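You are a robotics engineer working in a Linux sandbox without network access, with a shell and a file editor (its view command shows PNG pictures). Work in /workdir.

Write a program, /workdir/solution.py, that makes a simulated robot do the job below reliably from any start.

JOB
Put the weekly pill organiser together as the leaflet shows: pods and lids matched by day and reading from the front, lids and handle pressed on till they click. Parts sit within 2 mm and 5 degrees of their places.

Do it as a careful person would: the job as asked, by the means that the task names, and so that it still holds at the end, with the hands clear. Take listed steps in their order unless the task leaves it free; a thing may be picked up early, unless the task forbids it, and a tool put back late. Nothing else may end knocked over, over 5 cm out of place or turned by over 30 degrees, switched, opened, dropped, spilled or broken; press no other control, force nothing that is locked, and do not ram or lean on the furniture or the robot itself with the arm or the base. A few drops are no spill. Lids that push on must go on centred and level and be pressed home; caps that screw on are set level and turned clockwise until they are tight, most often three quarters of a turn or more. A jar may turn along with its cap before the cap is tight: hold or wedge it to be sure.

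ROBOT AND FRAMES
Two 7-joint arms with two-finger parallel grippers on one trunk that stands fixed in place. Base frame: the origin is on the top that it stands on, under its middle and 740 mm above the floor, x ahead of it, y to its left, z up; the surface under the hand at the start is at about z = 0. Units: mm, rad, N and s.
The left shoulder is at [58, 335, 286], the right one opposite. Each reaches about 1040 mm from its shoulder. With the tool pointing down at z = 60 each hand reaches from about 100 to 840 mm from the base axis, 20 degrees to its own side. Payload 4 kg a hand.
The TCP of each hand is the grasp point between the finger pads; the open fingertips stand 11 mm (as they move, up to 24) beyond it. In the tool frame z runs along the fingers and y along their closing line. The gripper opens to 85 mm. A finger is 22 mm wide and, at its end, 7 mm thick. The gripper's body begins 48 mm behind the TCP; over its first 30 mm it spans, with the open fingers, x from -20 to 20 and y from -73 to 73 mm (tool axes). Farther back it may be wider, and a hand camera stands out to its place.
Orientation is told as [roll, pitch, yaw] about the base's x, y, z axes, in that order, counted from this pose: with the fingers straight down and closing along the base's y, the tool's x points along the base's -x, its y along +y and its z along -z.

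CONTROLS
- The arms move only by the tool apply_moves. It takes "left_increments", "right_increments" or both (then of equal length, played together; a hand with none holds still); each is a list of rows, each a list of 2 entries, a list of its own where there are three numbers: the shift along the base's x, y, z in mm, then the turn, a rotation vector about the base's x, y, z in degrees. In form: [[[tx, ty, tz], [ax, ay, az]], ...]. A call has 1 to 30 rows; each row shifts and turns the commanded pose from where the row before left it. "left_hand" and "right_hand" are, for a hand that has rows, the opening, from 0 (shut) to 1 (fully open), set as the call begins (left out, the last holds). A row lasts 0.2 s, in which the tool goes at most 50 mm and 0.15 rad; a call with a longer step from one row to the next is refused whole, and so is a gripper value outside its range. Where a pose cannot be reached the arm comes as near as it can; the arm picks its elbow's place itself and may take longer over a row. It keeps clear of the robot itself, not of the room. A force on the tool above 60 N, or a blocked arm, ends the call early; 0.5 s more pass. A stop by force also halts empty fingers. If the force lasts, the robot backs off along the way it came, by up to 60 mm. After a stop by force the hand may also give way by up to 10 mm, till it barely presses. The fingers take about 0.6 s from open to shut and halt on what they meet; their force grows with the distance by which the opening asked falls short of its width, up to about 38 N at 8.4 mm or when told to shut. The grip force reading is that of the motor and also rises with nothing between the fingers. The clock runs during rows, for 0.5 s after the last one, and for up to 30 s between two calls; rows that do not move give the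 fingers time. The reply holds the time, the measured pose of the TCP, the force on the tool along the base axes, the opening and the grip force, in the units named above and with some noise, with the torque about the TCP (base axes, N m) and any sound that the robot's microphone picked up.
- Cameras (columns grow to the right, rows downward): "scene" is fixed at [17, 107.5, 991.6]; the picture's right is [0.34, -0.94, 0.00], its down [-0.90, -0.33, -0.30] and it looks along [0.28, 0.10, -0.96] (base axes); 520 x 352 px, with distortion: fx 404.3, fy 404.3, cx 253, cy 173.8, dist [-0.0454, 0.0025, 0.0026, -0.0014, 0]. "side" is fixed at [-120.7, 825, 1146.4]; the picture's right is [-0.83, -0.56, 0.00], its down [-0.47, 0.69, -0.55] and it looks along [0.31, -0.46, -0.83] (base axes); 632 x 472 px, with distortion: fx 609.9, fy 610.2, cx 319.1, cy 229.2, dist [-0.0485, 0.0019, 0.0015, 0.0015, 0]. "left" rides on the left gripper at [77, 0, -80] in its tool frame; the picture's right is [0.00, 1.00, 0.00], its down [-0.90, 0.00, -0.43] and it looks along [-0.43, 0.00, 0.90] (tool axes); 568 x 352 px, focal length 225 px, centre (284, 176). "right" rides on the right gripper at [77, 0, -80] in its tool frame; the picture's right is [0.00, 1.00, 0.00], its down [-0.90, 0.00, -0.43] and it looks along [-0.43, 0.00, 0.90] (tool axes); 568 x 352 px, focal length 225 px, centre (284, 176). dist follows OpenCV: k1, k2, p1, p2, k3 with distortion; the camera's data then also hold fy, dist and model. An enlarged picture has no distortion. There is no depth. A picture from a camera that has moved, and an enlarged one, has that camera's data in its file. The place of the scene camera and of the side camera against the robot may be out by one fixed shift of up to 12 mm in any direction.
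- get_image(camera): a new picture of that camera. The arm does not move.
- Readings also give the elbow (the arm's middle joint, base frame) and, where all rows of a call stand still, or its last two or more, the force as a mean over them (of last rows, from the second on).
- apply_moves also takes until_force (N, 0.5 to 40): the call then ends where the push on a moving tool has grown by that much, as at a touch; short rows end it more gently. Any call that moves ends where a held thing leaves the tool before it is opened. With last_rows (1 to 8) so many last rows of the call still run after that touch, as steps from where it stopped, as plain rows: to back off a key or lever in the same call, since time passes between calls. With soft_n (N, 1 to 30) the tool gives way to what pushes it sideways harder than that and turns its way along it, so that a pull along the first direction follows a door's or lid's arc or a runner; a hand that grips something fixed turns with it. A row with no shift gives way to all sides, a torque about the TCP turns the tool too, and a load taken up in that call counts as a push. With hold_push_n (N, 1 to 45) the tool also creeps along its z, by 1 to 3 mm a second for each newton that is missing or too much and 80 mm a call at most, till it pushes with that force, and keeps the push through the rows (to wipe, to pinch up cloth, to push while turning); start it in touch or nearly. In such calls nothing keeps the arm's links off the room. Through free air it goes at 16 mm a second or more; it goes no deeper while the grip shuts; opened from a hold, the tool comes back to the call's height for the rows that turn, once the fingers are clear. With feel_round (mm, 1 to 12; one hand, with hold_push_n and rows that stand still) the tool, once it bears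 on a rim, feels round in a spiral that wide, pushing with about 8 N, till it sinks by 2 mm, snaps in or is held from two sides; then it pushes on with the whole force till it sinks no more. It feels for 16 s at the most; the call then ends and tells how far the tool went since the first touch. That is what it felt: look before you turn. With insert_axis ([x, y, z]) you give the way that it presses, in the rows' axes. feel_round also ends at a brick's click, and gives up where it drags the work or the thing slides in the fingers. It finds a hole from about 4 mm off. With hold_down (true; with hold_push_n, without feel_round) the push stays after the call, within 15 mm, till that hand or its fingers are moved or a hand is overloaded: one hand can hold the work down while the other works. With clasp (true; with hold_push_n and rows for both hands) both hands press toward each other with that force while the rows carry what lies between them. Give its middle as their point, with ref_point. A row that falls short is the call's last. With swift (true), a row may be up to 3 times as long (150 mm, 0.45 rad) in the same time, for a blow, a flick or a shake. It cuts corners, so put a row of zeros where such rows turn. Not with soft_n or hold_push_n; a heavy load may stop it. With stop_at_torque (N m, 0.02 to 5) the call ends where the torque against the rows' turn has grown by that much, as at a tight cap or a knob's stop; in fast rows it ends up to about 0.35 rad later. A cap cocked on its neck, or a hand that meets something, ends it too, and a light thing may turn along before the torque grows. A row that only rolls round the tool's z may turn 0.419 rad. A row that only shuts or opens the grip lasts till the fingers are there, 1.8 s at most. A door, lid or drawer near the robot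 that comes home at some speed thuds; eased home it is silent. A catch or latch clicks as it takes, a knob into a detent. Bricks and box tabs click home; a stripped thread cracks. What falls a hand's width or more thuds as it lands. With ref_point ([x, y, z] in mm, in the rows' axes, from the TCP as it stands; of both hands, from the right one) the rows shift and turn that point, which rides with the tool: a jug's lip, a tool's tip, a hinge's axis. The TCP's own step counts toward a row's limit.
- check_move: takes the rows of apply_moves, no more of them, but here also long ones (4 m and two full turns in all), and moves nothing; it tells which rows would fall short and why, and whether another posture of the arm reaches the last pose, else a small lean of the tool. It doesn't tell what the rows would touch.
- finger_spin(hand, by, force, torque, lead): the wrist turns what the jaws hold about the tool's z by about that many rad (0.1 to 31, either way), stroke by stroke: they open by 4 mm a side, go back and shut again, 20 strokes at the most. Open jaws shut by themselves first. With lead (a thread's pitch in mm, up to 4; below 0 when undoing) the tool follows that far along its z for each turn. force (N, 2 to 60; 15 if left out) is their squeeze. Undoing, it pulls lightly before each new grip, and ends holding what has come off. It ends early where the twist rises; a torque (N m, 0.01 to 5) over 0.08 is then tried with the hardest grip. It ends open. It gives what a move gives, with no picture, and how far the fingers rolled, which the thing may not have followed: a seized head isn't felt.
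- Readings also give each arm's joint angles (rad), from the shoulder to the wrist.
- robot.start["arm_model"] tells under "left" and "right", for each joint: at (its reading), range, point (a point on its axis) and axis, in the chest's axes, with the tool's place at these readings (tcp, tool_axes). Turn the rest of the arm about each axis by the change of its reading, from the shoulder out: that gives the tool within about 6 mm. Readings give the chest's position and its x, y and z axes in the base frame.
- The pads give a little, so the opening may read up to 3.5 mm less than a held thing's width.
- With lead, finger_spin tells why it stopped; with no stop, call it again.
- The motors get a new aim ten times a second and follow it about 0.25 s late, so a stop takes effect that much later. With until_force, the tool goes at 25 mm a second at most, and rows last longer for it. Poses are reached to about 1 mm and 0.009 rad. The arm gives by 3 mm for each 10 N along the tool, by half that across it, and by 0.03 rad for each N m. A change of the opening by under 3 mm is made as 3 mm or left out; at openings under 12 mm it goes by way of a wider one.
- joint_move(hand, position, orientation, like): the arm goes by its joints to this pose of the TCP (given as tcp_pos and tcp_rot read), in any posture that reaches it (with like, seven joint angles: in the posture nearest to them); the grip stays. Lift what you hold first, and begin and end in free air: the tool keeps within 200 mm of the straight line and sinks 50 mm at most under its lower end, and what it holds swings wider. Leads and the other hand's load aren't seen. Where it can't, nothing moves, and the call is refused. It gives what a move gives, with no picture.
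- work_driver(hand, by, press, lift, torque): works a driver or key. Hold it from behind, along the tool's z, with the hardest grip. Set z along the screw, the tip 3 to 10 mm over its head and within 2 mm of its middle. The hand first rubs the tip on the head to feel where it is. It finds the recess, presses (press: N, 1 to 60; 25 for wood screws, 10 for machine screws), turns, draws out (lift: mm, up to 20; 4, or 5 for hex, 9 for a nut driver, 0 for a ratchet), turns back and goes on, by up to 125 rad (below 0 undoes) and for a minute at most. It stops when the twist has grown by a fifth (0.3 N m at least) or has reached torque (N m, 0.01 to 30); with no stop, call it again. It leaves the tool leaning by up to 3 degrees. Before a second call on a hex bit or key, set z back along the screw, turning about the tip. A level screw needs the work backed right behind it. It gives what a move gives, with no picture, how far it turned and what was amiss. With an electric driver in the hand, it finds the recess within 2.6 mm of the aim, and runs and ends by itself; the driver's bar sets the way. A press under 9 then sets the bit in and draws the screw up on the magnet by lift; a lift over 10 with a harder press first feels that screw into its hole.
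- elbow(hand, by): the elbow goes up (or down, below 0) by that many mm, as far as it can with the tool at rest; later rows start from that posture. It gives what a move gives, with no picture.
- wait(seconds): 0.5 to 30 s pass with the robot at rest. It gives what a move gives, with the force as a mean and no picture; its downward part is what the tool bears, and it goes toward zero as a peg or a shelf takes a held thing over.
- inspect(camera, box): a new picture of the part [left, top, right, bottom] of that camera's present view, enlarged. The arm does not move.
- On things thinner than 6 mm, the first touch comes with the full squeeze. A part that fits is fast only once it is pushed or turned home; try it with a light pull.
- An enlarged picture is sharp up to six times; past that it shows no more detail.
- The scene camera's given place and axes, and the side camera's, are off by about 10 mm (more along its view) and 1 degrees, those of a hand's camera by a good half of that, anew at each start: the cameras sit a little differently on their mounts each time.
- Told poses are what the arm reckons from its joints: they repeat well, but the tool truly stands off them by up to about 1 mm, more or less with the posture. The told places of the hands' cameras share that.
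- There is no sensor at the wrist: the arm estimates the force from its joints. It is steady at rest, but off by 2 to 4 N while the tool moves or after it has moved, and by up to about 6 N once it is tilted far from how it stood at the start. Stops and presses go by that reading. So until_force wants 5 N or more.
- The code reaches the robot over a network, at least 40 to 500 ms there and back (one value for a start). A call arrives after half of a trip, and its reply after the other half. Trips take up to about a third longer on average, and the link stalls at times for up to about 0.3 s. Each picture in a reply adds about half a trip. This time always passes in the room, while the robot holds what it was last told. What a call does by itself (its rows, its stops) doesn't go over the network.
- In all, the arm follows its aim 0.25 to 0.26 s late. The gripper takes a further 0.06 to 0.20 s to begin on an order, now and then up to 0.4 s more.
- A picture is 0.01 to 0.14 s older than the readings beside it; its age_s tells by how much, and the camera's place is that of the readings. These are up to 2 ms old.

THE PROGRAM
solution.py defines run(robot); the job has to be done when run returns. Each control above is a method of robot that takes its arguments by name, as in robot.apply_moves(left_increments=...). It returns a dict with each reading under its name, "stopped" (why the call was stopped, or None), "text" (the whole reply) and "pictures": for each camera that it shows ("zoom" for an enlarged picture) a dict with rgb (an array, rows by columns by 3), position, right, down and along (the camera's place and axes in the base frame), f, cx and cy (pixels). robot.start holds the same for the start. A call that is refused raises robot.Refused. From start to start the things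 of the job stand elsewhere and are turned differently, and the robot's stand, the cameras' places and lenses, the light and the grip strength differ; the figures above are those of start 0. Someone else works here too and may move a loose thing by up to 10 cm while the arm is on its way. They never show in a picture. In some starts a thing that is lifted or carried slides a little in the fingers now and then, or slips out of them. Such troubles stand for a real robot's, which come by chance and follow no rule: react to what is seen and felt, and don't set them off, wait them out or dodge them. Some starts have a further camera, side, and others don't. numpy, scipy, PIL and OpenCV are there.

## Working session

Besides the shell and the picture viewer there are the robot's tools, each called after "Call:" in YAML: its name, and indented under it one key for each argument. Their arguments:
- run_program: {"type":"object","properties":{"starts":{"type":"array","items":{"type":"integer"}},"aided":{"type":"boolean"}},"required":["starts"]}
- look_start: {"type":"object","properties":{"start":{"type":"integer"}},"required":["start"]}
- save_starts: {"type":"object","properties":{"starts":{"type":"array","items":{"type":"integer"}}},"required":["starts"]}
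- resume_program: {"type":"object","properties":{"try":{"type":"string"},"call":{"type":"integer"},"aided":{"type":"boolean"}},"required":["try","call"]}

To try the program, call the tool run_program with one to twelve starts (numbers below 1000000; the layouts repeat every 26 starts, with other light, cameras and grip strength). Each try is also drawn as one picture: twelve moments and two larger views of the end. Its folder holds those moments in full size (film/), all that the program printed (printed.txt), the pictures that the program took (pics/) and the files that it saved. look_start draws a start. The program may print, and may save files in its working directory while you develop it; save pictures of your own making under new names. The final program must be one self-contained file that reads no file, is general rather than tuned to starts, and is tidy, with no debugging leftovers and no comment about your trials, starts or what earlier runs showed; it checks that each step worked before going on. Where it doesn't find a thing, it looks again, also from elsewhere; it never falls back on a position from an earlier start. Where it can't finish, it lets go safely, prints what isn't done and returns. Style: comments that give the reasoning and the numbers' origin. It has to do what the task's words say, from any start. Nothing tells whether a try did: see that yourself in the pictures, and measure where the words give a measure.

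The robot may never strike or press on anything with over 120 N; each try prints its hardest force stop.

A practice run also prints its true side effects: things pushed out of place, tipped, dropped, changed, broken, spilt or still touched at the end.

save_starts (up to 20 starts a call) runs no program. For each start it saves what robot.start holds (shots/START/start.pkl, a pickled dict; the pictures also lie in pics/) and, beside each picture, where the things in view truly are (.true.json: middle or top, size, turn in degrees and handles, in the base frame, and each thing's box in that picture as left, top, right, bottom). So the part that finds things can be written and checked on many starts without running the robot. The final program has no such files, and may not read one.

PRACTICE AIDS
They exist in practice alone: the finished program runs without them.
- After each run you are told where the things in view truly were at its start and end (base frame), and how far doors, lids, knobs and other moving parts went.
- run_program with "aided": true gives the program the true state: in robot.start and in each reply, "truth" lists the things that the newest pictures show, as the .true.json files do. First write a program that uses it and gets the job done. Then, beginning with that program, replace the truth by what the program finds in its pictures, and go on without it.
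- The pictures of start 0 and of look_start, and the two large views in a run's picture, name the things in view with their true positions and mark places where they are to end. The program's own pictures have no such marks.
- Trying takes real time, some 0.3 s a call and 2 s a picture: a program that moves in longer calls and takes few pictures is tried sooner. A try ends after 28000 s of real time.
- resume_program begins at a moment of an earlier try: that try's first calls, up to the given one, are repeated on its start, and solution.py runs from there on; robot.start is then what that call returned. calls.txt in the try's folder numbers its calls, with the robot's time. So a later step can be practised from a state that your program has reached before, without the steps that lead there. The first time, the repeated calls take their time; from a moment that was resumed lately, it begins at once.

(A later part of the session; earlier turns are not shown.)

View /workdir/dev/m0.png

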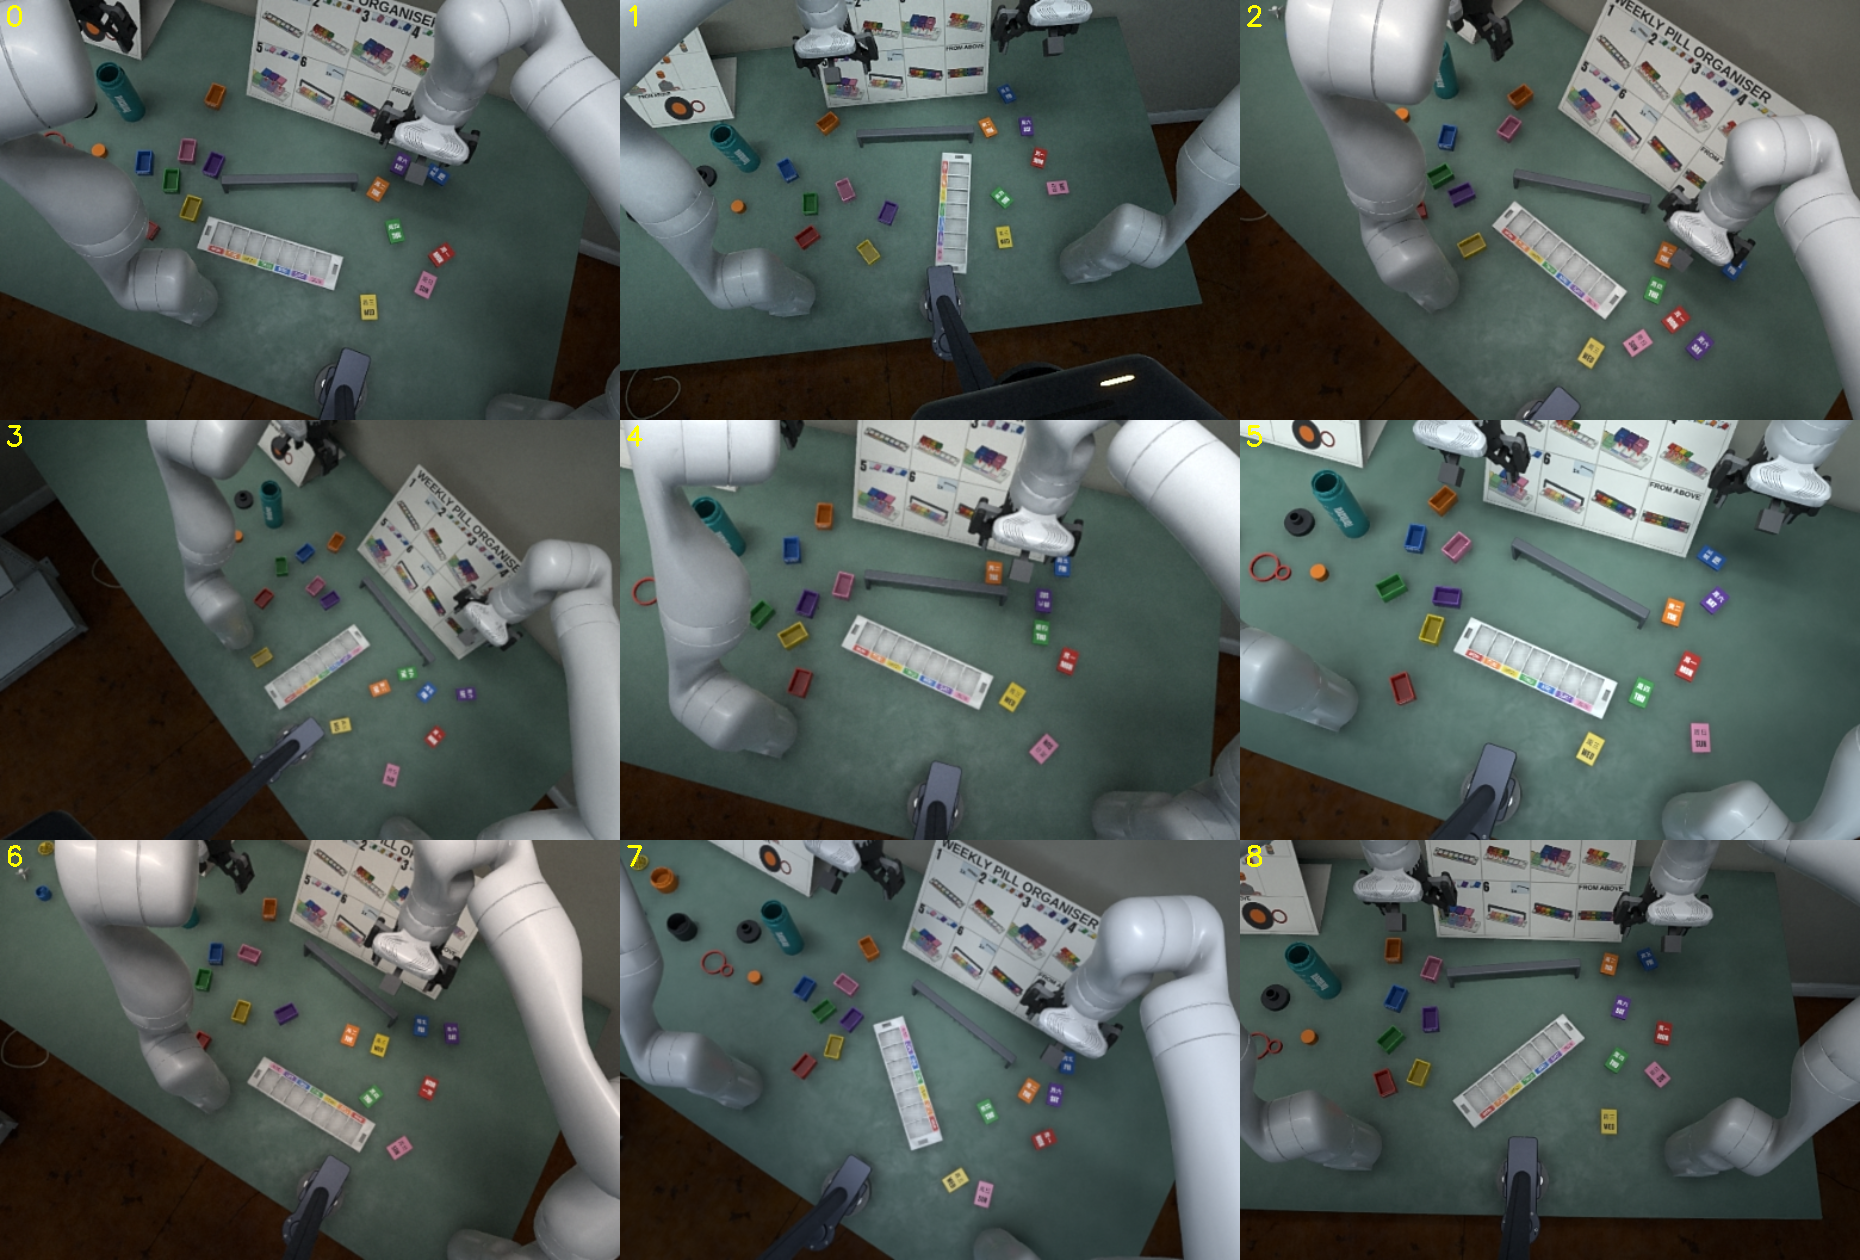

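View /workdir/dev/m1.png

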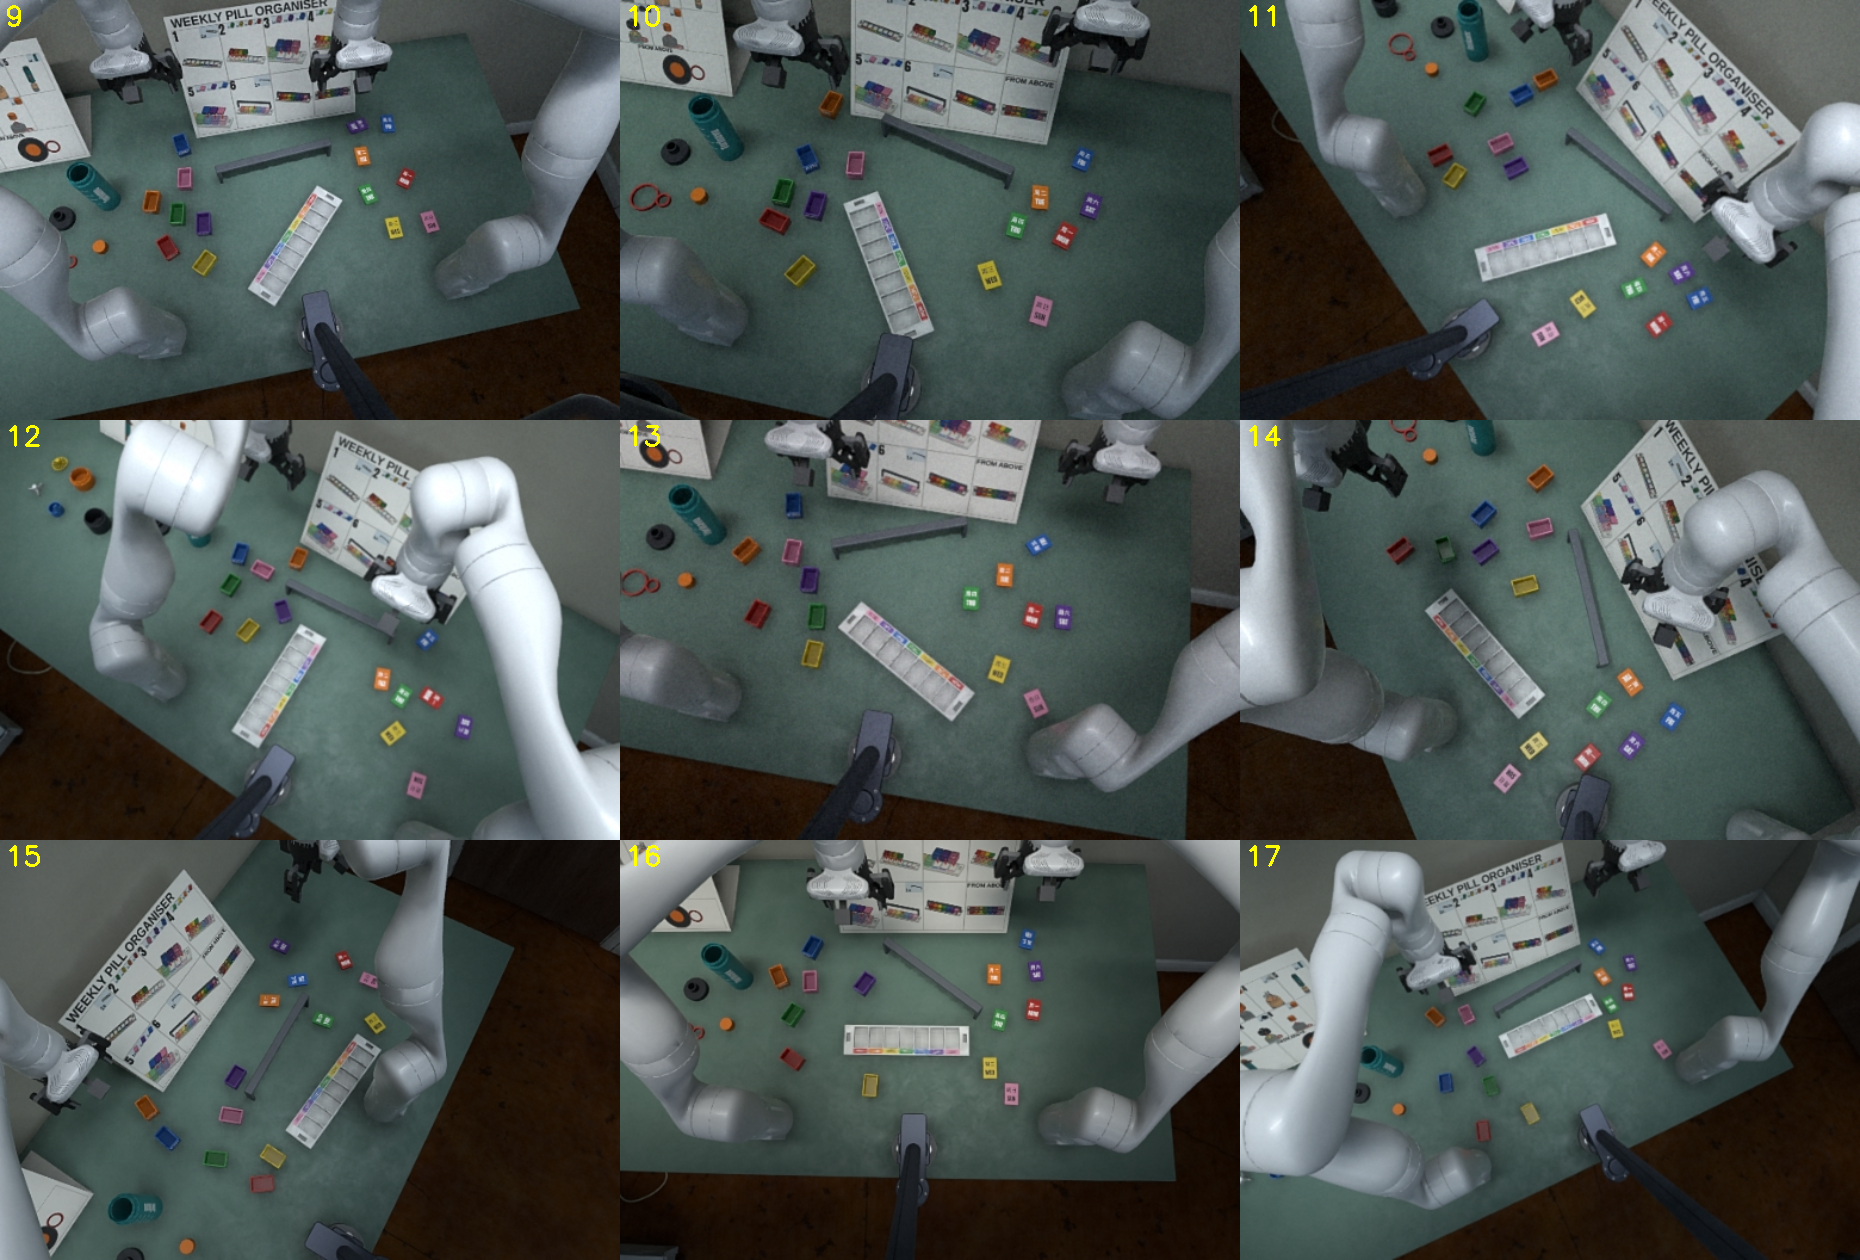

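View /workdir/dev/m2.png

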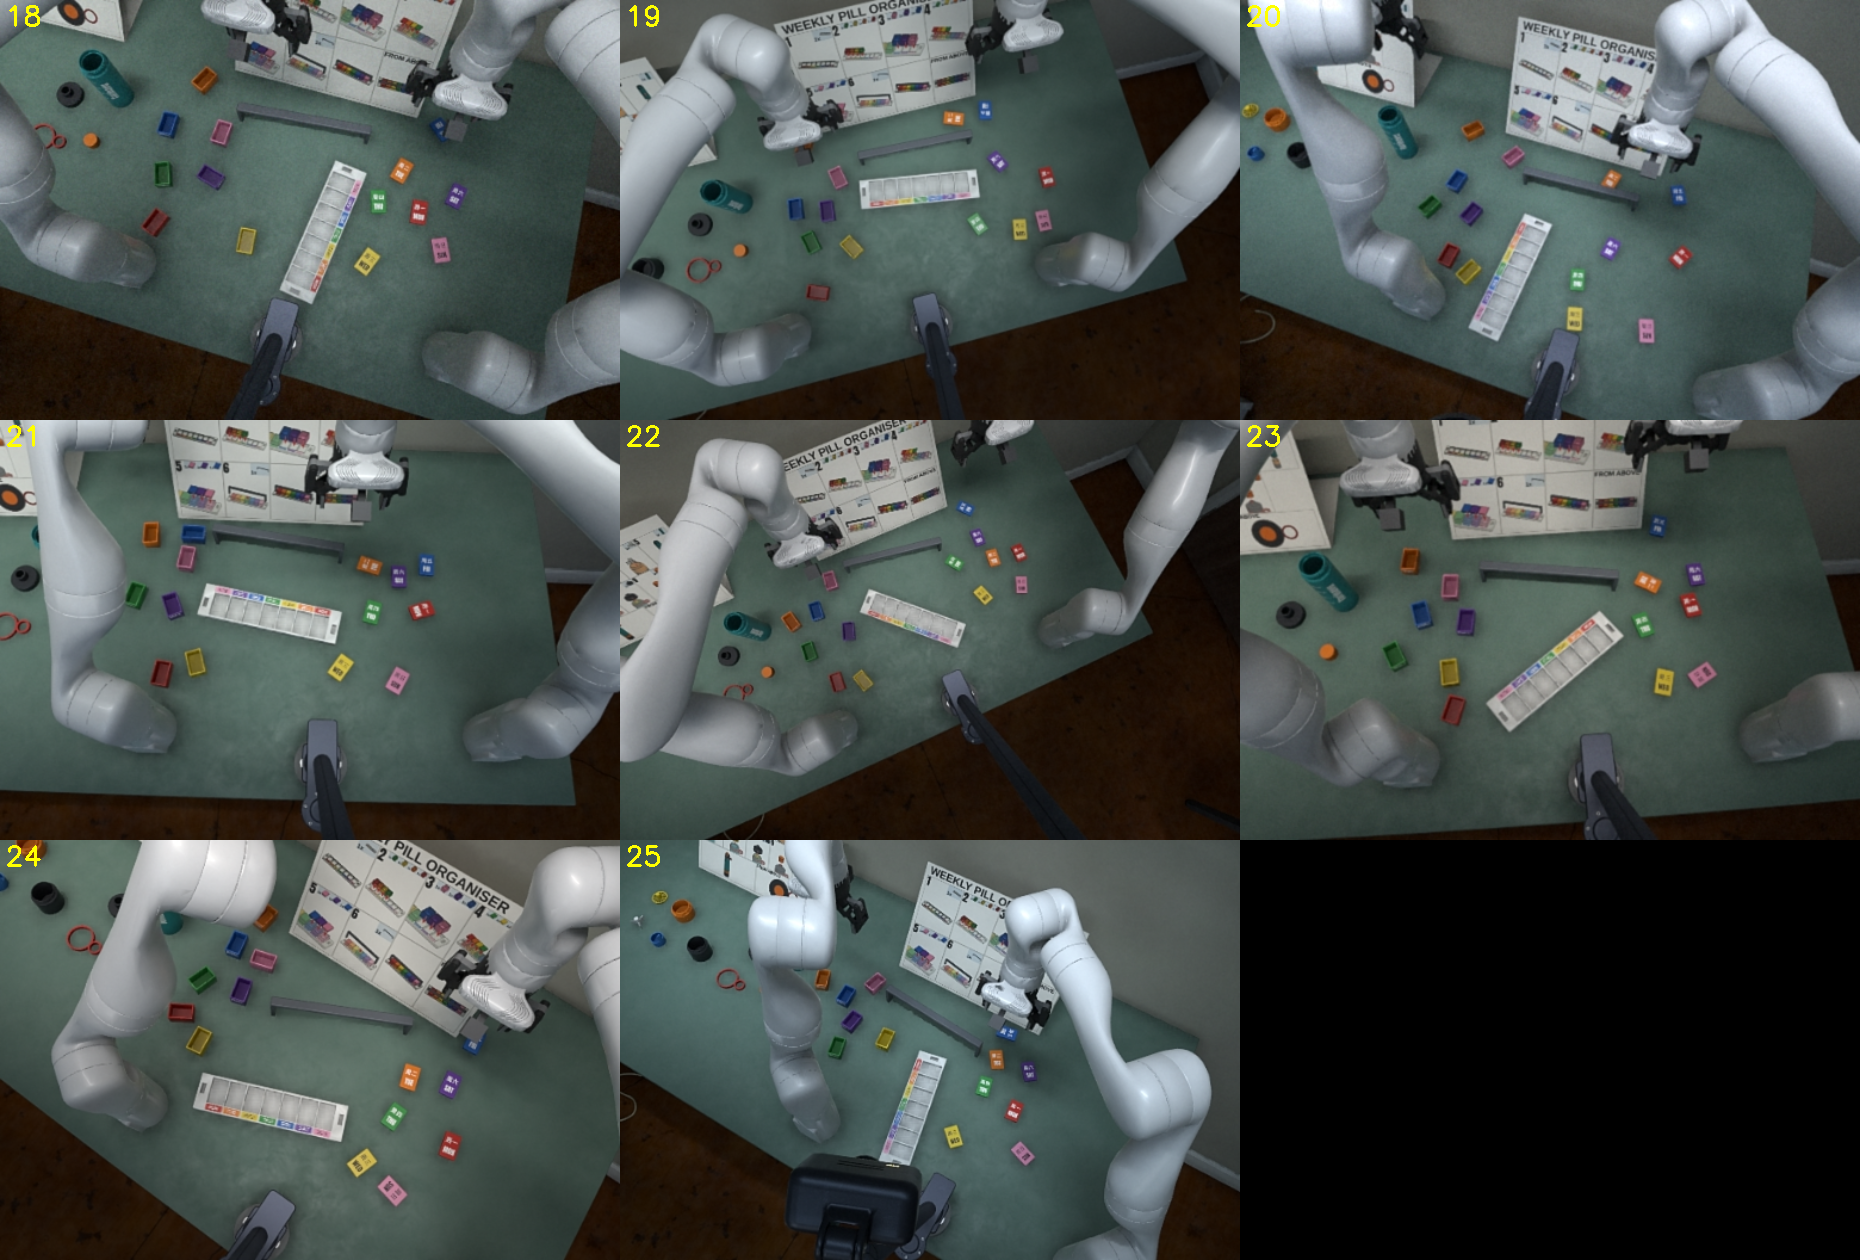

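```bash
cd /workdir; cat > dev/truth.py <<'E'
import json,glob
def truth(i):
    d={}
    for f in glob.glob(f'/workdir/shots/{i}/pics/*.true.json'):
        for t in json.load(open(f))['things']: d[t['name']]=t
    return d
if __name__=='__main__':
  for i in range(26):
    d=truth(i)
    def s(n):
        if n not in d: return '   ---   '
        t=d[n]; return '%4d,%4d,%4d'%(t['centre'][0],t['centre'][1],t['yaw'])+('!' if t['tilt'] else '')
    C='red orange yellow green blue purple pink'.split()
    print(i,'caddy',s('pill caddy'),d['pill caddy']['size'],'handle',s('caddy handle'),d['caddy handle']['size'], len(d))
    print('   pods',' | '.join(s(c+' day pod') for c in C))
    print('   lids',' | '.join(s(c+' pod lid') for c in C))
E
python3 dev/truth.py
cat > solution.py <<'E'
import numpy as np, cv2
from scipy.spatial.transform import Rotation as Rot
def run(robot):
    st=robot.start
    print(st.get('truth'))
    last={'r':st}
    def go(hand,pos,rot=(0,0,0),**k):
        r=last['r']
        p0=np.array(r[hand+'_tcp_pos']); R0=Rot.from_euler('xyz',r[hand+'_tcp_rot'])
        d=np.array(pos)-p0; rv=(Rot.from_euler('xyz',rot,degrees=True)*R0.inv()).as_rotvec()
        n=int(max(np.linalg.norm(d)/45,np.linalg.norm(rv)/0.14))+1
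        rows=[[list(d/n),list(np.degrees(rv)/n)]]*n
        r=robot.apply_moves(**{hand+'_increments':rows},**k); last['r']=r
        print(r['text'],list(r['pictures']),r.keys())
        return r
    go('right',[350,-250,350])
    go('left',[400,230,330],(0,-30,0))
    r=robot.get_image(camera='left'); print(r['text'])
    r=robot.get_image(camera='scene')
    r=robot.inspect(camera='scene',box=[200,0,380,130]); print(r['text'],{k:(v.shape if k=='rgb' else v) for k,v in r['pictures']['zoom'].items()})
    r=robot.inspect(camera='scene',box=[160,170,290,250])
    r=robot.inspect(camera='scene',box=[110,110,200,200])
    r=robot.inspect(camera='scene',box=[300,180,390,270])
    r=robot.inspect(camera='side',box=[260,150,380,320])
    for b in ([130,20,440,260],[150,30,290,140],[280,30,420,140],[150,130,290,240],[280,130,420,240],[0,0,568,352]):
        r=robot.inspect(camera='left',box=b); print(r['text'],{k:(v.shape if k=='rgb' else v) for k,v in r['pictures']['zoom'].items()})
E
```

```text
0 caddy  202, 222, -87 [296.0, 72.0, 17.0] handle  353, 234, 111 [284.0, 20.0, 64.0] 16
   pods  161, 487, -11 |  497, 470, -89 |  232, 412, -87 |  275, 478, -70 |  293, 551, -70 |  340, 407, -90 |  350, 473, -75
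   lids  324,-116,-126 |  415,  53,-102 |  168,  -5, -68 |  338,  -8, -58 |  494, -59, -16 |  489,  24, -97 |  251,-102, -97
1 caddy  215, -55, 170 [296.0, 72.0, 17.0] handle  409,  15, -94 [284.0, 20.0, 64.0] 16
   pods  188, 294,-148 |  480, 233,  37 |  136, 154, -59 |  270, 285, -93 |  363, 338, -66 |  226, 101,-118 |  294, 198, -71
   lids  328,-285,-114 |  425,-171, -72 |  138,-164, -90 |  235,-175, -53 |  518,-236, -71 |  418,-269, -92 |  246,-314,   0
2 caddy  262, 182, -89 [296.0, 72.0, 17.0] handle  398, 235, -61 [284.0, 20.0, 64.0] 16
   pods  139, 472,-124 |  493, 489, -99 |  165, 329,-110 |  234, 488,-107 |  310, 541, -59 |  233, 424,-113 |  415, 453, -83
   lids  320, -73,-102 |  412,  20, -74 |  162,  14, -83 |  340,  -6, -74 |  485,-101, -89 |  310,-137, -97 |  235, -42,-106
3 caddy  173, 118,  -4 [296.0, 72.0, 17.0] handle  411,  77, -93 [284.0, 20.0, 64.0] 16
   pods  177, 358, -79 |  443, 361, -71 |   71, 227, -95 |  274, 402, 146 |  352, 392, -86 |  315, 238, -95 |  311, 293, -82
   lids  289,-213, -85 |  262, -31,-110 |  119, -38,-118 |  345, -48,-119 |  351,-117, -84 |  429,-187,-125 |  140,-210, -57
4 caddy  254,  97,-101 [296.0, 72.0, 17.0] handle  406,  97, -83 [284.0, 20.0, 64.0] 16
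   pods  157, 304, -93 |  514, 366, -78 |  244, 346,-134 |  270, 426,  64 |  421, 409, -71 |  315, 339, -94 |  370, 280, -90
   lids  328,-193, -98 |  477, -12, -83 |  231, -99,-111 |  374,-131, -85 |  533,-149, -81 |  443,-124,  98 |  149,-175,  58
5 caddy  232,   1, -97 [296.0, 72.0, 17.0] handle  406, -29,-103 [284.0, 20.0, 64.0] 16
   pods  122, 214, -51 |  502, 284,  66 |  241, 203, -88 |  296, 310,-132 |  407, 304, -81 |  310, 200,-170 |  413, 220,-113
   lids  320,-264, -99 |  412,-213, -92 |  124,-137,-101 |  247,-196, -96 |  544,-258, -20 |  460,-283,-119 |  201,-314, -73
6 caddy  154, 117,  90 [296.0, 72.0, 17.0] handle  447, 187,-102 [284.0, 20.0, 64.0] 16
   pods  138, 411, -88 |  530, 467, -63 |  255, 370, -77 |  278, 498, -68 |  352, 512, -61 |  307, 278,-120 |  392, 439,   7
   lids  325, -95,  96 |  341, 121, -80 |  357,  49, -79 |  240,   8,-109 |  451, -12, -68 |  472, -83, -59 |  172,-101,-117
7 caddy  265,  19,  49 [296.0, 72.0, 17.0] handle  439, -20, -98 [284.0, 20.0, 64.0] 16
   pods  171, 232, -96 |  488, 269, 150 |  243, 200, -71 |  301, 270,-107 |  323, 340, -88 |  318, 203, -97 |  382, 260,  -5
   lids  315,-305,-127 |  392,-225, -92 |  139,-184,-117 |  302,-169, -32 |  495,-270, -66 |  414,-280, -72 |  146,-250, -74
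8 caddy  224,  12, -49 [296.0, 72.0, 17.0] handle  433,  30, -84 [284.0, 20.0, 64.0] 16
   pods  188, 286, -66 |  489, 300, -88 |  209, 218,-108 |  281, 285,-131 |  374, 283,-110 |  328, 205, -84 |  444, 212,-107
   lids  312,-293,-101 |  472,-181,-103 |  119,-172, -91 |  249,-191,-124 |  487,-267, -67 |  369,-204,-107 |  220,-276, -48
9 caddy  206,  10, 137 [296.0, 72.0, 17.0] handle  416,  26, -85 [284.0, 20.0, 64.0] 16
   pods  251, 304, -66 |  370, 331,-105 |  198, 224,  46 |  328, 274, -99 |  513, 248, -79 |  293, 216, -96 |  416, 247, -98
   lids  319,-286,-129 |  399,-194, -91 |  200,-222, -90 |  296,-183, -78 |  479,-283, -97 |  487,-204,-168 |  198,-311, -86
10 caddy  214,  58,  33 [296.0, 72.0, 17.0] handle  463, -10,-106 [284.0, 20.0, 64.0] 16
   pods  258, 290, 166 |  542, 253,-101 |  170, 211,  61 |  321, 291, -90 |  404, 267, -53 |  305, 220, -91 |  407, 165, -82
   lids  334,-263,-110 |  406,-208, -86 |  230,-133, -62 |  338,-170, -97 |  509,-285,-105 |  407,-308,-102 |  181,-234, -98
11 caddy  236,  46, 158 [296.0, 72.0, 17.0] handle  458,  77, -79 [284.0, 20.0, 64.0] 16
   pods  175, 358, -99 |  483, 368,-100 |  172, 295, -70 |  312, 418, -69 |  413, 370, -98 |  292, 229,-100 |  300, 296,-101
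   lids  323,-225, -92 |  411,-107, -84 |  224, -96, 180 |  330,-136,-107 |  427,-237,-104 |  433,-175, -99 |  126, -97, -98
12 caddy  193,  97,   1 [296.0, 72.0, 17.0] handle  412,  71, -85 [284.0, 20.0, 64.0] 16
   pods  229, 321, -92 |  484, 234, -80 |  257, 232, -96 |  333, 338, -88 |  417, 367, -72 |  344, 190, -40 |  408, 292,-178
   lids  353,-214, 177 |  330, -96, -69 |  235,-178,-111 |  319,-154, -92 |  471,-141,-105 |  333,-307, 105 |  166,-275, 102
13 caddy  191, -24,  60 [296.0, 72.0, 17.0] handle  443,  31, -70 [284.0, 20.0, 64.0] 16
   pods  235, 290,-105 |  368, 350,-122 |  171, 159, -92 |  249, 169, -83 |  490, 275, -76 |  325, 201, -86 |  380, 251, -89
   lids  326,-266, -98 |  405,-199, -86 |  203,-212,-101 |  342,-135, -84 |  488,-263,  39 |  333,-329, -88 |  148,-291, -58
14 caddy  226, 283,-119 [296.0, 72.0, 17.0] handle  396, 120,-149 [284.0, 20.0, 64.0] 16
   pods  372, 527,  59 |  623, 299,-119 |  383, 250,-145 |  404, 437, -51 |  505, 388,-114 |  427, 355,-123 |  512, 262,-146
   lids   97,  19,-117 |  265, -17, 145 |   83, 126,-122 |  202,  29,-111 |  227,-118,-106 |  147, -58,-112 |    7, 154,  68
15 caddy  175,-300,  83 [296.0, 72.0, 17.0] handle  343,-323, -88 [284.0, 20.0, 64.0] 16
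   pods  212, -31, -55 |  537, -40,-111 |  221, -93, -92 |  331, -24, -66 |  454,  -7,-100 |  396,-207,   0 |  353,-124, -70
   lids  322,-624,-129 |  432,-423, -64 |  168,-500,-115 |  286,-444, -83 |  400,-510, -51 |  494,-578, -88 |  234,-603, -85
16 caddy  250,  24, -90 [296.0, 72.0, 17.0] handle  399, -34,-127 [284.0, 20.0, 64.0] 16
   pods  200, 292, 146 |  405, 340, -64 |  140, 104, -94 |  308, 300,-121 |  483, 263,-115 |  389, 129,-124 |  392, 262, -85
   lids  331,-281, -98 |  420,-187, -91 |  187,-173, -89 |  303,-198,-104 |  514,-273,  76 |  430,-290, -82 |  127,-222, -92
17 caddy  329, -17, -88 [296.0, 72.0, 17.0] handle  440, -27, -83 [284.0, 20.0, 64.0] 16
   pods  136, 270,-105 |  489, 275, -68 |  125, 137, -86 |  239, 206, -94 |  298, 316,-105 |  333, 211, -75 |  457, 190, -88
   lids  329,-266,-109 |  404,-220, -82 |  243,-182,-100 |  316,-201, -85 |  501,-250, -72 |  409,-317,-103 |  135,-274, -81
18 caddy  233, -31,  -7 [296.0, 72.0, 17.0] handle  440,  73, -85 [284.0, 20.0, 64.0] 16
   pods  152, 310,-109 |  484, 314,  65 |  167, 116, -84 |  254, 330, -68 |  363, 357, -89 |  276, 230, -15 |  376, 238, -92
   lids  325,-211, -85 |  403,-155,-105 |  196,-132,-111 |  323,-124, -74 |  518,-217, 138 |  381,-279,-101 |  260,-272, -66
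19 caddy  323, -54, -99 [296.0, 72.0, 17.0] handle  424, -70, -93 [284.0, 20.0, 64.0] 16
   pods  138, 245, 158 |  497, 203,-121 |  223, 141, -60 |  260, 236, -77 |  349, 255, -96 |  325, 180, -96 |  400, 136, -79
   lids  273,-376, -91 |  481,-186, -21 |  163,-271,-102 |  202,-172, -70 |  483,-272,  76 |  344,-266, -64 |  169,-335, -94
20 caddy  171, 159, 175 [296.0, 72.0, 17.0] handle  418,  72, -87 [284.0, 20.0, 64.0] 16
   pods  166, 314, -96 |  505, 391,-131 |  143, 254,-116 |  267, 409,-115 |  352, 372,-100 |  281, 304,-109 |  460, 262,-121
   lids  333,-200,-120 |  478,   6,-104 |  119,  -6, -76 |  206,  13, -76 |  490,-163, -69 |  302, -39,-101 |  144,-163, -75
21 caddy  305, 111,  79 [296.0, 72.0, 17.0] handle  460,  98, -98 [284.0, 20.0, 64.0] 16
   pods  168, 322, -98 |  483, 381,  93 |  193, 255, -72 |  337, 398,-106 |  486, 287,  -3 |  316, 316, -68 |  425, 296, -97
   lids  323,-212,-161 |  423,-103, -18 |  193, -40,-125 |  315,-106,-105 |  429,-229, -94 |  400,-166, -90 |  169,-155,-119
22 caddy  257,  26,-134 [296.0, 72.0, 17.0] handle  446,   4,-100 [284.0, 20.0, 64.0] 16
   pods  178, 289, -94 |  389, 345, -78 |  152, 222, -74 |  289, 330,  86 |  389, 269, -95 |  296, 207,-108 |  455, 199, -96
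   lids  309,-341, -91 |  326,-263, -99 |  236,-187, -73 |  359,-154, -55 |  502,-256, -50 |  402,-250, -94 |  218,-303,-114
23 caddy  217,  54, 126 [296.0, 72.0, 17.0] handle  413,  55, -98 [284.0, 20.0, 64.0] 16
   pods  149, 255,-110 |  477, 348, -97 |  222, 263, -85 |  265, 373, -65 |  351, 321, -76 |  328, 229, -98 |  408, 261, -94
   lids  336,-236, -81 |  394,-154, 148 |  177,-154,-106 |  299,-130, -75 |  532,-198,-108 |  406,-259, -87 |  186,-232,  28
24 caddy  196, 120, -69 [296.0, 72.0, 17.0] handle  426, 109, -64 [284.0, 20.0, 64.0] 16
   pods  251, 382,-149 |  527, 370, -97 |  224, 315, -82 |  333, 393,-106 |  440, 381, -77 |  360, 310, -73 |  441, 312,-164
   lids  332,-210, -78 |  404, -75, -74 |  208, -85,-109 |  318, -89, -92 |  545,-146, -86 |  437,-150, -82 |  197,-160, 168
25 caddy  198, 152,-169 [296.0, 72.0, 17.0] handle  419, 224, -95 [284.0, 20.0, 64.0] 16
   pods    ---    |  385, 543, -68 |  318, 306, -83 |  238, 400, -76 |  375, 462, -87 |  319, 408, -96 |  445, 416,-105
   lids  315, -60, -85 |  414,  37, -57 |  185,  36, -43 |  334,  31, -77 |  494,  48,-171 |  426, -47, -53 |  231,-124, -20
```

Call:
run_program:
  starts: [0]
  aided: true

```text
start 0: the program ran to its end; ended at 12 s after 15 calls; force stops 0; side effects: none; picture: runs/003_start0/film.png
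truly, at the start (base frame, mm): pill caddy middle [202.0, 222.0, 9.0], turned -87.0 degrees; red day pod middle [161.0, 487.0, 14.0], turned -11.0 degrees; orange day pod middle [497.0, 470.0, 14.0], turned -89.0 degrees; yellow day pod middle [232.0, 412.0, 14.0], turned -87.0 degrees; green day pod middle [275.0, 478.0, 14.0], turned -70.0 degrees; blue day pod middle [293.0, 551.0, 14.0], turned -70.0 degrees; purple day pod middle [340.0, 407.0, 14.0], turned -90.0 degrees; pink day pod middle [350.0, 473.0, 14.0], turned -75.0 degrees; red pod lid middle [324.0, -116.0, 7.0], turned -126.0 degrees; orange pod lid middle [415.0, 53.0, 7.0], turned -102.0 degrees; yellow pod lid middle [168.0, -5.0, 7.0], turned -68.0 degrees; green pod lid middle [338.0, -8.0, 7.0], turned -58.0 degrees; blue pod lid middle [494.0, -59.0, 7.0], turned -16.0 degrees; purple pod lid middle [489.0, 24.0, 7.0], turned -97.0 degrees; pink pod lid middle [251.0, -102.0, 7.0], turned -97.0 degrees; caddy handle middle [353.0, 234.0, 32.0], turned 111.0 degrees
truly, at the end (base frame, mm): pill caddy middle [202.0, 222.0, 9.0], turned -87.0 degrees; red day pod middle [161.0, 487.0, 14.0], turned -11.0 degrees; orange day pod middle [497.0, 470.0, 14.0], turned -89.0 degrees; yellow day pod middle [232.0, 412.0, 14.0], turned -87.0 degrees; green day pod middle [275.0, 478.0, 14.0], turned -70.0 degrees; blue day pod middle [293.0, 551.0, 14.0], turned -70.0 degrees; purple day pod middle [340.0, 407.0, 14.0], turned -90.0 degrees; pink day pod middle [350.0, 473.0, 14.0], turned -75.0 degrees; red pod lid middle [324.0, -116.0, 7.0], turned -126.0 degrees; orange pod lid middle [415.0, 53.0, 7.0], turned -102.0 degrees; yellow pod lid middle [168.0, -5.0, 7.0], turned -68.0 degrees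; green pod lid middle [338.0, -8.0, 7.0], turned -58.0 degrees; blue pod lid middle [494.0, -59.0, 7.0], turned -16.0 degrees; purple pod lid middle [489.0, 24.0, 7.0], turned -97.0 degrees; pink pod lid middle [251.0, -102.0, 7.0], turned -97.0 degrees; caddy handle middle [353.0, 234.0, 32.0], turned 111.0 degrees
cp_rot', 'left_force', 'left_ft_torque', 'left_width', 'left_finger_force', 'left_joint angles', 'left_elbow', 'right_tcp_pos', 'right_tcp_rot', 'right_force', 'right_ft_torque', 'right_width', 'right_finger_force', 'right_joint angles', 'right_elbow', "left joints allow a turn about the tool's z of", 'chest position', 'chest axes', 'truth', 'pictures'])
taken
2.65 times; it has an f, cx and cy of its own {'position': array([ 17. , 107.5, 991.6]), 'right': array([ 0.3438, -0.939 ,  0.    ]), 'down': array([-0.8968, -0.3284, -0.2964]), 'along': array([ 0.2784,  0.1019, -0.9551]), 'f': 1072.3, 'cx': 159.4, 'cy': 469.3, 'age_s': 0.056, 'rgb': (353, 520, 3)}
1.47 times; it has an f, cx and cy of its own {'position': array([294. , 229.8, 359.2]), 'right': array([9.e-04, 1.e+00, 5.e-04]), 'down': array([ 0.5657, -0.0009,  0.8247]), 'along': array([ 8.247e-01, -5.000e-04, -5.657e-01]), 'f': 329.8, 'cx': 282.5, 'cy': 228.8, 'age_s': 0.049, 'rgb': (352, 568, 3)}
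3.20 times; it has an f, cx and cy of its own {'position': array([294.1, 229.8, 359.2]), 'right': array([9.e-04, 1.e+00, 5.e-04]), 'down': array([ 0.5657, -0.0009,  0.8247]), 'along': array([ 8.247e-01, -5.000e-04, -5.657e-01]), 'f': 719.7, 'cx': 488.8, 'cy': 467.2, 'age_s': 0.051, 'rgb': (352, 568, 3)}
3.20 times; it has an f, cx and cy of its own {'position': array([294. , 229.8, 359.2]), 'right': array([9.e-04, 1.e+00, 4.e-04]), 'down': array([ 5.657e-01, -8.000e-04,  8.247e-01]), 'along': array([ 8.247e-01, -5.000e-04, -5.657e-01]), 'f': 719.7, 'cx': 72.8, 'cy': 467.2, 'age_s': 0.042, 'rgb': (352, 568, 3)}
3.20 times; it has an f, cx and cy of its own {'position': array([294. , 229.8, 359.2]), 'right': array([9.e-04, 1.e+00, 4.e-04]), 'down': array([ 0.5657, -0.0009,  0.8247]), 'along': array([ 8.247e-01, -5.000e-04, -5.657e-01]), 'f': 719.7, 'cx': 488.8, 'cy': 147.2, 'age_s': 0.034, 'rgb': (352, 568, 3)}
3.20 times; it has an f, cx and cy of its own {'position': array([294. , 229.8, 359.2]), 'right': array([9.e-04, 1.e+00, 4.e-04]), 'down': array([ 0.5657, -0.0009,  0.8247]), 'along': array([ 8.247e-01, -5.000e-04, -5.657e-01]), 'f': 719.7, 'cx': 72.8, 'cy': 147.2, 'age_s': 0.046, 'rgb': (352, 568, 3)}
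1.00 times; it has an f, cx and cy of its own {'position': array([294. , 229.8, 359.2]), 'right': array([9.e-04, 1.e+00, 4.e-04]), 'down': array([ 0.5657, -0.0009,  0.8247]), 'along': array([ 8.247e-01, -5.000e-04, -5.657e-01]), 'f': 224.9, 'cx': 284.0, 'cy': 176.0, 'age_s': 0.031, 'rgb': (352, 568, 3)}
```

```bash
cd /workdir; ls -R runs | head -60; cut -c1-900 runs/003_start0/printed.txt | head -60; cat runs/003_start0/calls.txt | cut -c1-200
```

```text
runs:
003_start0

runs/003_start0:
calls.txt
film
film.png
pics
printed.txt
solution.py

runs/003_start0/film:
00_0s.png
01_0s.png
02_6s.png
03_6s.png
04_6s.png
05_6s.png
06_7s.png
07_7s.png
08_7s.png
09_7s.png
10_12s.png
11_12s.png

runs/003_start0/pics:
000_left.json
000_left.png
000_right.json
000_right.png
000_scene.json
000_scene.png
000_side.json
000_side.png
004_left.json
004_left.png
005_scene.json
005_scene.png
006_zoom.json
006_zoom.png
007_zoom.json
007_zoom.png
008_zoom.json
008_zoom.png
009_zoom.json
009_zoom.png
010_zoom.json
010_zoom.png
011_zoom.json
011_zoom.png
012_zoom.json
012_zoom.png
013_zoom.json
013_zoom.png
014_zoom.json
014_zoom.png
015_zoom.json
015_zoom.png
016_zoom.json
016_zoom.png
[{'name': 'pill caddy', 'centre': [202.0, 222.0, 9.0], 'size': [296.0, 72.0, 17.0], 'yaw': -87.0, 'tilt': 0, 'foot_top_z': [0.0, 17.0]}, {'name': 'red day pod', 'centre': [161.0, 487.0, 14.0], 'size': [32.0, 50.0, 28.0], 'yaw': -11.0, 'tilt': 0, 'foot_top_z': [0.0, 28.0]}, {'name': 'orange day pod', 'centre': [497.0, 470.0, 14.0], 'size': [32.0, 50.0, 28.0], 'yaw': -89.0, 'tilt': 0, 'foot_top_z': [0.0, 28.0]}, {'name': 'yellow day pod', 'centre': [232.0, 412.0, 14.0], 'size': [32.0, 50.0, 28.0], 'yaw': -87.0, 'tilt': 0, 'foot_top_z': [0.0, 28.0]}, {'name': 'green day pod', 'centre': [275.0, 478.0, 14.0], 'size':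 [32.0, 50.0, 28.0], 'yaw': -70.0, 'tilt': 0, 'foot_top_z': [0.0, 28.0]}, {'name': 'blue day pod', 'centre': [293.0, 551.0, 14.0], 'size': [32.0, 50.0, 28.0], 'yaw': -70.0, 'tilt': 0, 'foot_top_z': [0.0, 28.0]}, {'name': 'purple day pod', 'centre': [340.0, 407.0, 14.0], 'size': [3
t: 2.9
left_tcp_pos: [378.7, 566.0, 342.8]
left_tcp_rot: [0.0, 0.0, 0.0]
left_force: [-0.1, 0.0, 0.4]
left_ft_torque: [0.0, -0.04, 0.03]
left_width: 85.3
left_finger_force: 0.1
left_joint angles: [-0.351, 0.204, 0.367, 1.522, -0.073, 1.428, -2.421]
left_elbow: [140.9, 365.9, 696.9]
right_tcp_pos: [350.2, -250.3, 350.9]
right_tcp_rot: [0.002, 0.0, 0.0]
right_force: [-0.8, 1.2, 0.0]
right_ft_torque: [-0.16, 0.05, -0.13]
right_width: 85.3
right_finger_force: 0.1
right_joint angles: [0.433, -0.03, 0.164, 1.747, 0.003, 1.422, 2.873]
right_elbow: [52.0, -340.0, 705.9]
right joints allow a turn about the tool's z of: [5.934, -0.175]
chest position: [0.0, 0.0, 285.7]
chest axes: [[1.0, 0.0, 0.0], [0.0, 1.0, 0.0], [0.0, 0.0, 1.0]] [] dict_keys(['stopped', 'text', 't', 'left_tcp_pos', 'left_tcp_rot', 'left_force', 'left_ft_torque', 'left_width', 'left_finger_force', 'left_joint angles', 'left_elbow', 'right_tcp_pos', 'right_tcp_rot', 'right_force', 'right_ft_torque', 'right_width', 'right_finger_force', 'right_joint angles', 'right_elbow', "right joints allow a turn about the tool's z of", 'chest position', 'chest axes', 'truth', 'pictures'])
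t: 5.8
left_tcp_pos: [400.1, 229.3, 329.6]
left_tcp_rot: [0.009, -0.524, -0.002]
left_force: [-1.9, -1.1, 0.5]
left_ft_torque: [0.1, -0.04, 0.08]
left_width: 85.3
left_finger_force: 0.1
left_joint angles: [-0.806, -0.391, -0.862, 2.08, -0.33, 0.812, -3.074]
left_elbow: [-60.1, 215.9, 672.8]
right_tcp_pos: [351.1, -249.9, 351.0]
right_tcp_rot: [0.002, -0.001, 0.0]
right_force: [-1.0, -0.1, -0.8]
right_ft_torque: [-0.06, -0.01, 0.0]
right_width: 85.3
right_finger_force: 0.2
right_joint angles: [0.433, -0.028, 0.166, 1.745, 0.003, 1.422, 2.873]
right_elbow: [53.0, -339.1, 706.0]
left joints allow a turn about the tool's z of: [6.283, -1.047]
chest position: [0.0, 0.0, 285.7]
chest axes: [[1.0, 0.0, 0.0], [0.0, 1.0, 0.0], [0.0, 0.0, 1.0]] [] dict_keys(['stopped', 'text', 't', 'left_tcp_pos', 'left_tcp_rot', 'left_force', 'left_ft_torque', 'left_width', 'left_finger_force', 'left_joint angles', 'left_elbow', 'right_tcp_pos', 'right_tcp_rot', 'right_force', 'right_ft_torque', 'right_width', 'right_finger_force', 'right_joint angles', 'right_elbow', "left joints allow a turn about the tool's z of", 'chest position', 'chest axes', 'truth', 'pictures'])
taken
2.65 times; it has an f, cx and cy of its own {'position': array([ 17. , 107.5, 991.6]), 'right': array([ 0.3438, -0.939 ,  0.    ]), 'down': array([-0.8968, -0.3284, -0.2964]), 'along': array([ 0.2784,  0.1019, -0.9551]), 'f': 1072.3, 'cx': 159.4, 'cy': 469.3, 'age_s': 0.056, 'rgb': (353, 520, 3)}
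1.47 times; it has an f, cx and cy of its own {'position': array([294. , 229.8, 359.2]), 'right': array([9.e-04, 1.e+00, 5.e-04]), 'down': array([ 0.5657, -0.0009,  0.8247]), 'along': array([ 8.247e-01, -5.000e-04, -5.657e-01]), 'f': 329.8, 'cx': 282.5, 'cy': 228.8, 'age_s': 0.049, 'rgb': (352, 568, 3)}
3.20 times; it has an f, cx and cy of its own {'position': array([294.1, 229.8, 359.2]), 'right': array([9.e-04, 1.e+00, 5.e-04]), 'down': array([ 0.5657, -0.0009,  0.8247]), 'along': array([ 8.247e-01, -5.000e-04, -5.657e-01]), 'f': 719.7, 'cx': 488.8, 'cy': 467.2, 'age_s': 0.051, 'rgb': (352, 568, 3)}
3.20 times; it has an f, cx and cy of its own {'position': array([294. , 229.8, 359.2]), 'right': array([9.e-04, 1.e+00, 4.e-04]), 'down': array([ 5.657e-01, -8.000e-04,  8.247e-01]), 'along': array([ 8.247e-01, -5.000e-04, -5.657e-01]), 'f': 719.7, 'cx': 72.8, 'cy': 467.2, 'age_s': 0.042, 'rgb': (352, 568, 3)}
3.20 times; it has an f, cx and cy of its own {'position': array([294. , 229.8, 359.2]), 'right': array([9.e-04, 1.e+00, 4.e-04]), 'down': array([ 0.5657, -0.0009,  0.8247]), 'along': array([ 8.247e-01, -5.000e-04, -5.657e-01]), 'f': 719.7, 'cx': 488.8, 'cy': 147.2, 'age_s': 0.034, 'rgb': (352, 568, 3)}
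3.20 times; it has an f, cx and cy of its own {'position': array([294. , 229.8, 359.2]), 'right': array([9.e-04, 1.e+00, 4.e-04]), 'down': array([ 0.5657, -0.0009,  0.8247]), 'along': array([ 8.247e-01, -5.000e-04, -5.657e-01]), 'f': 719.7, 'cx': 72.8, 'cy': 147.2, 'age_s': 0.046, 'rgb': (352, 568, 3)}
1.00 times; it has an f, cx and cy of its own {'position': array([294. , 229.8, 359.2]), 'right': array([9.e-04, 1.e+00, 4.e-04]), 'down': array([ 0.5657, -0.0009,  0.8247]), 'along': array([ 8.247e-01, -5.000e-04, -5.657e-01]), 'f': 224.9, 'cx': 284.0, 'cy': 176.0, 'age_s': 0.031, 'rgb': (352, 568, 3)}
1 2.9 s apply_moves
2 5.8 s apply_moves
3 6.1 s get_image
4 6.6 s get_image
5 7.0 s inspect
6 7.4 s inspect
7 7.8 s inspect
8 8.3 s inspect
9 8.7 s inspect
10 9.2 s inspect
11 9.6 s inspect
12 10.0 s inspect
13 10.5 s inspect
14 11.0 s inspect
15 11.4 s inspect
```

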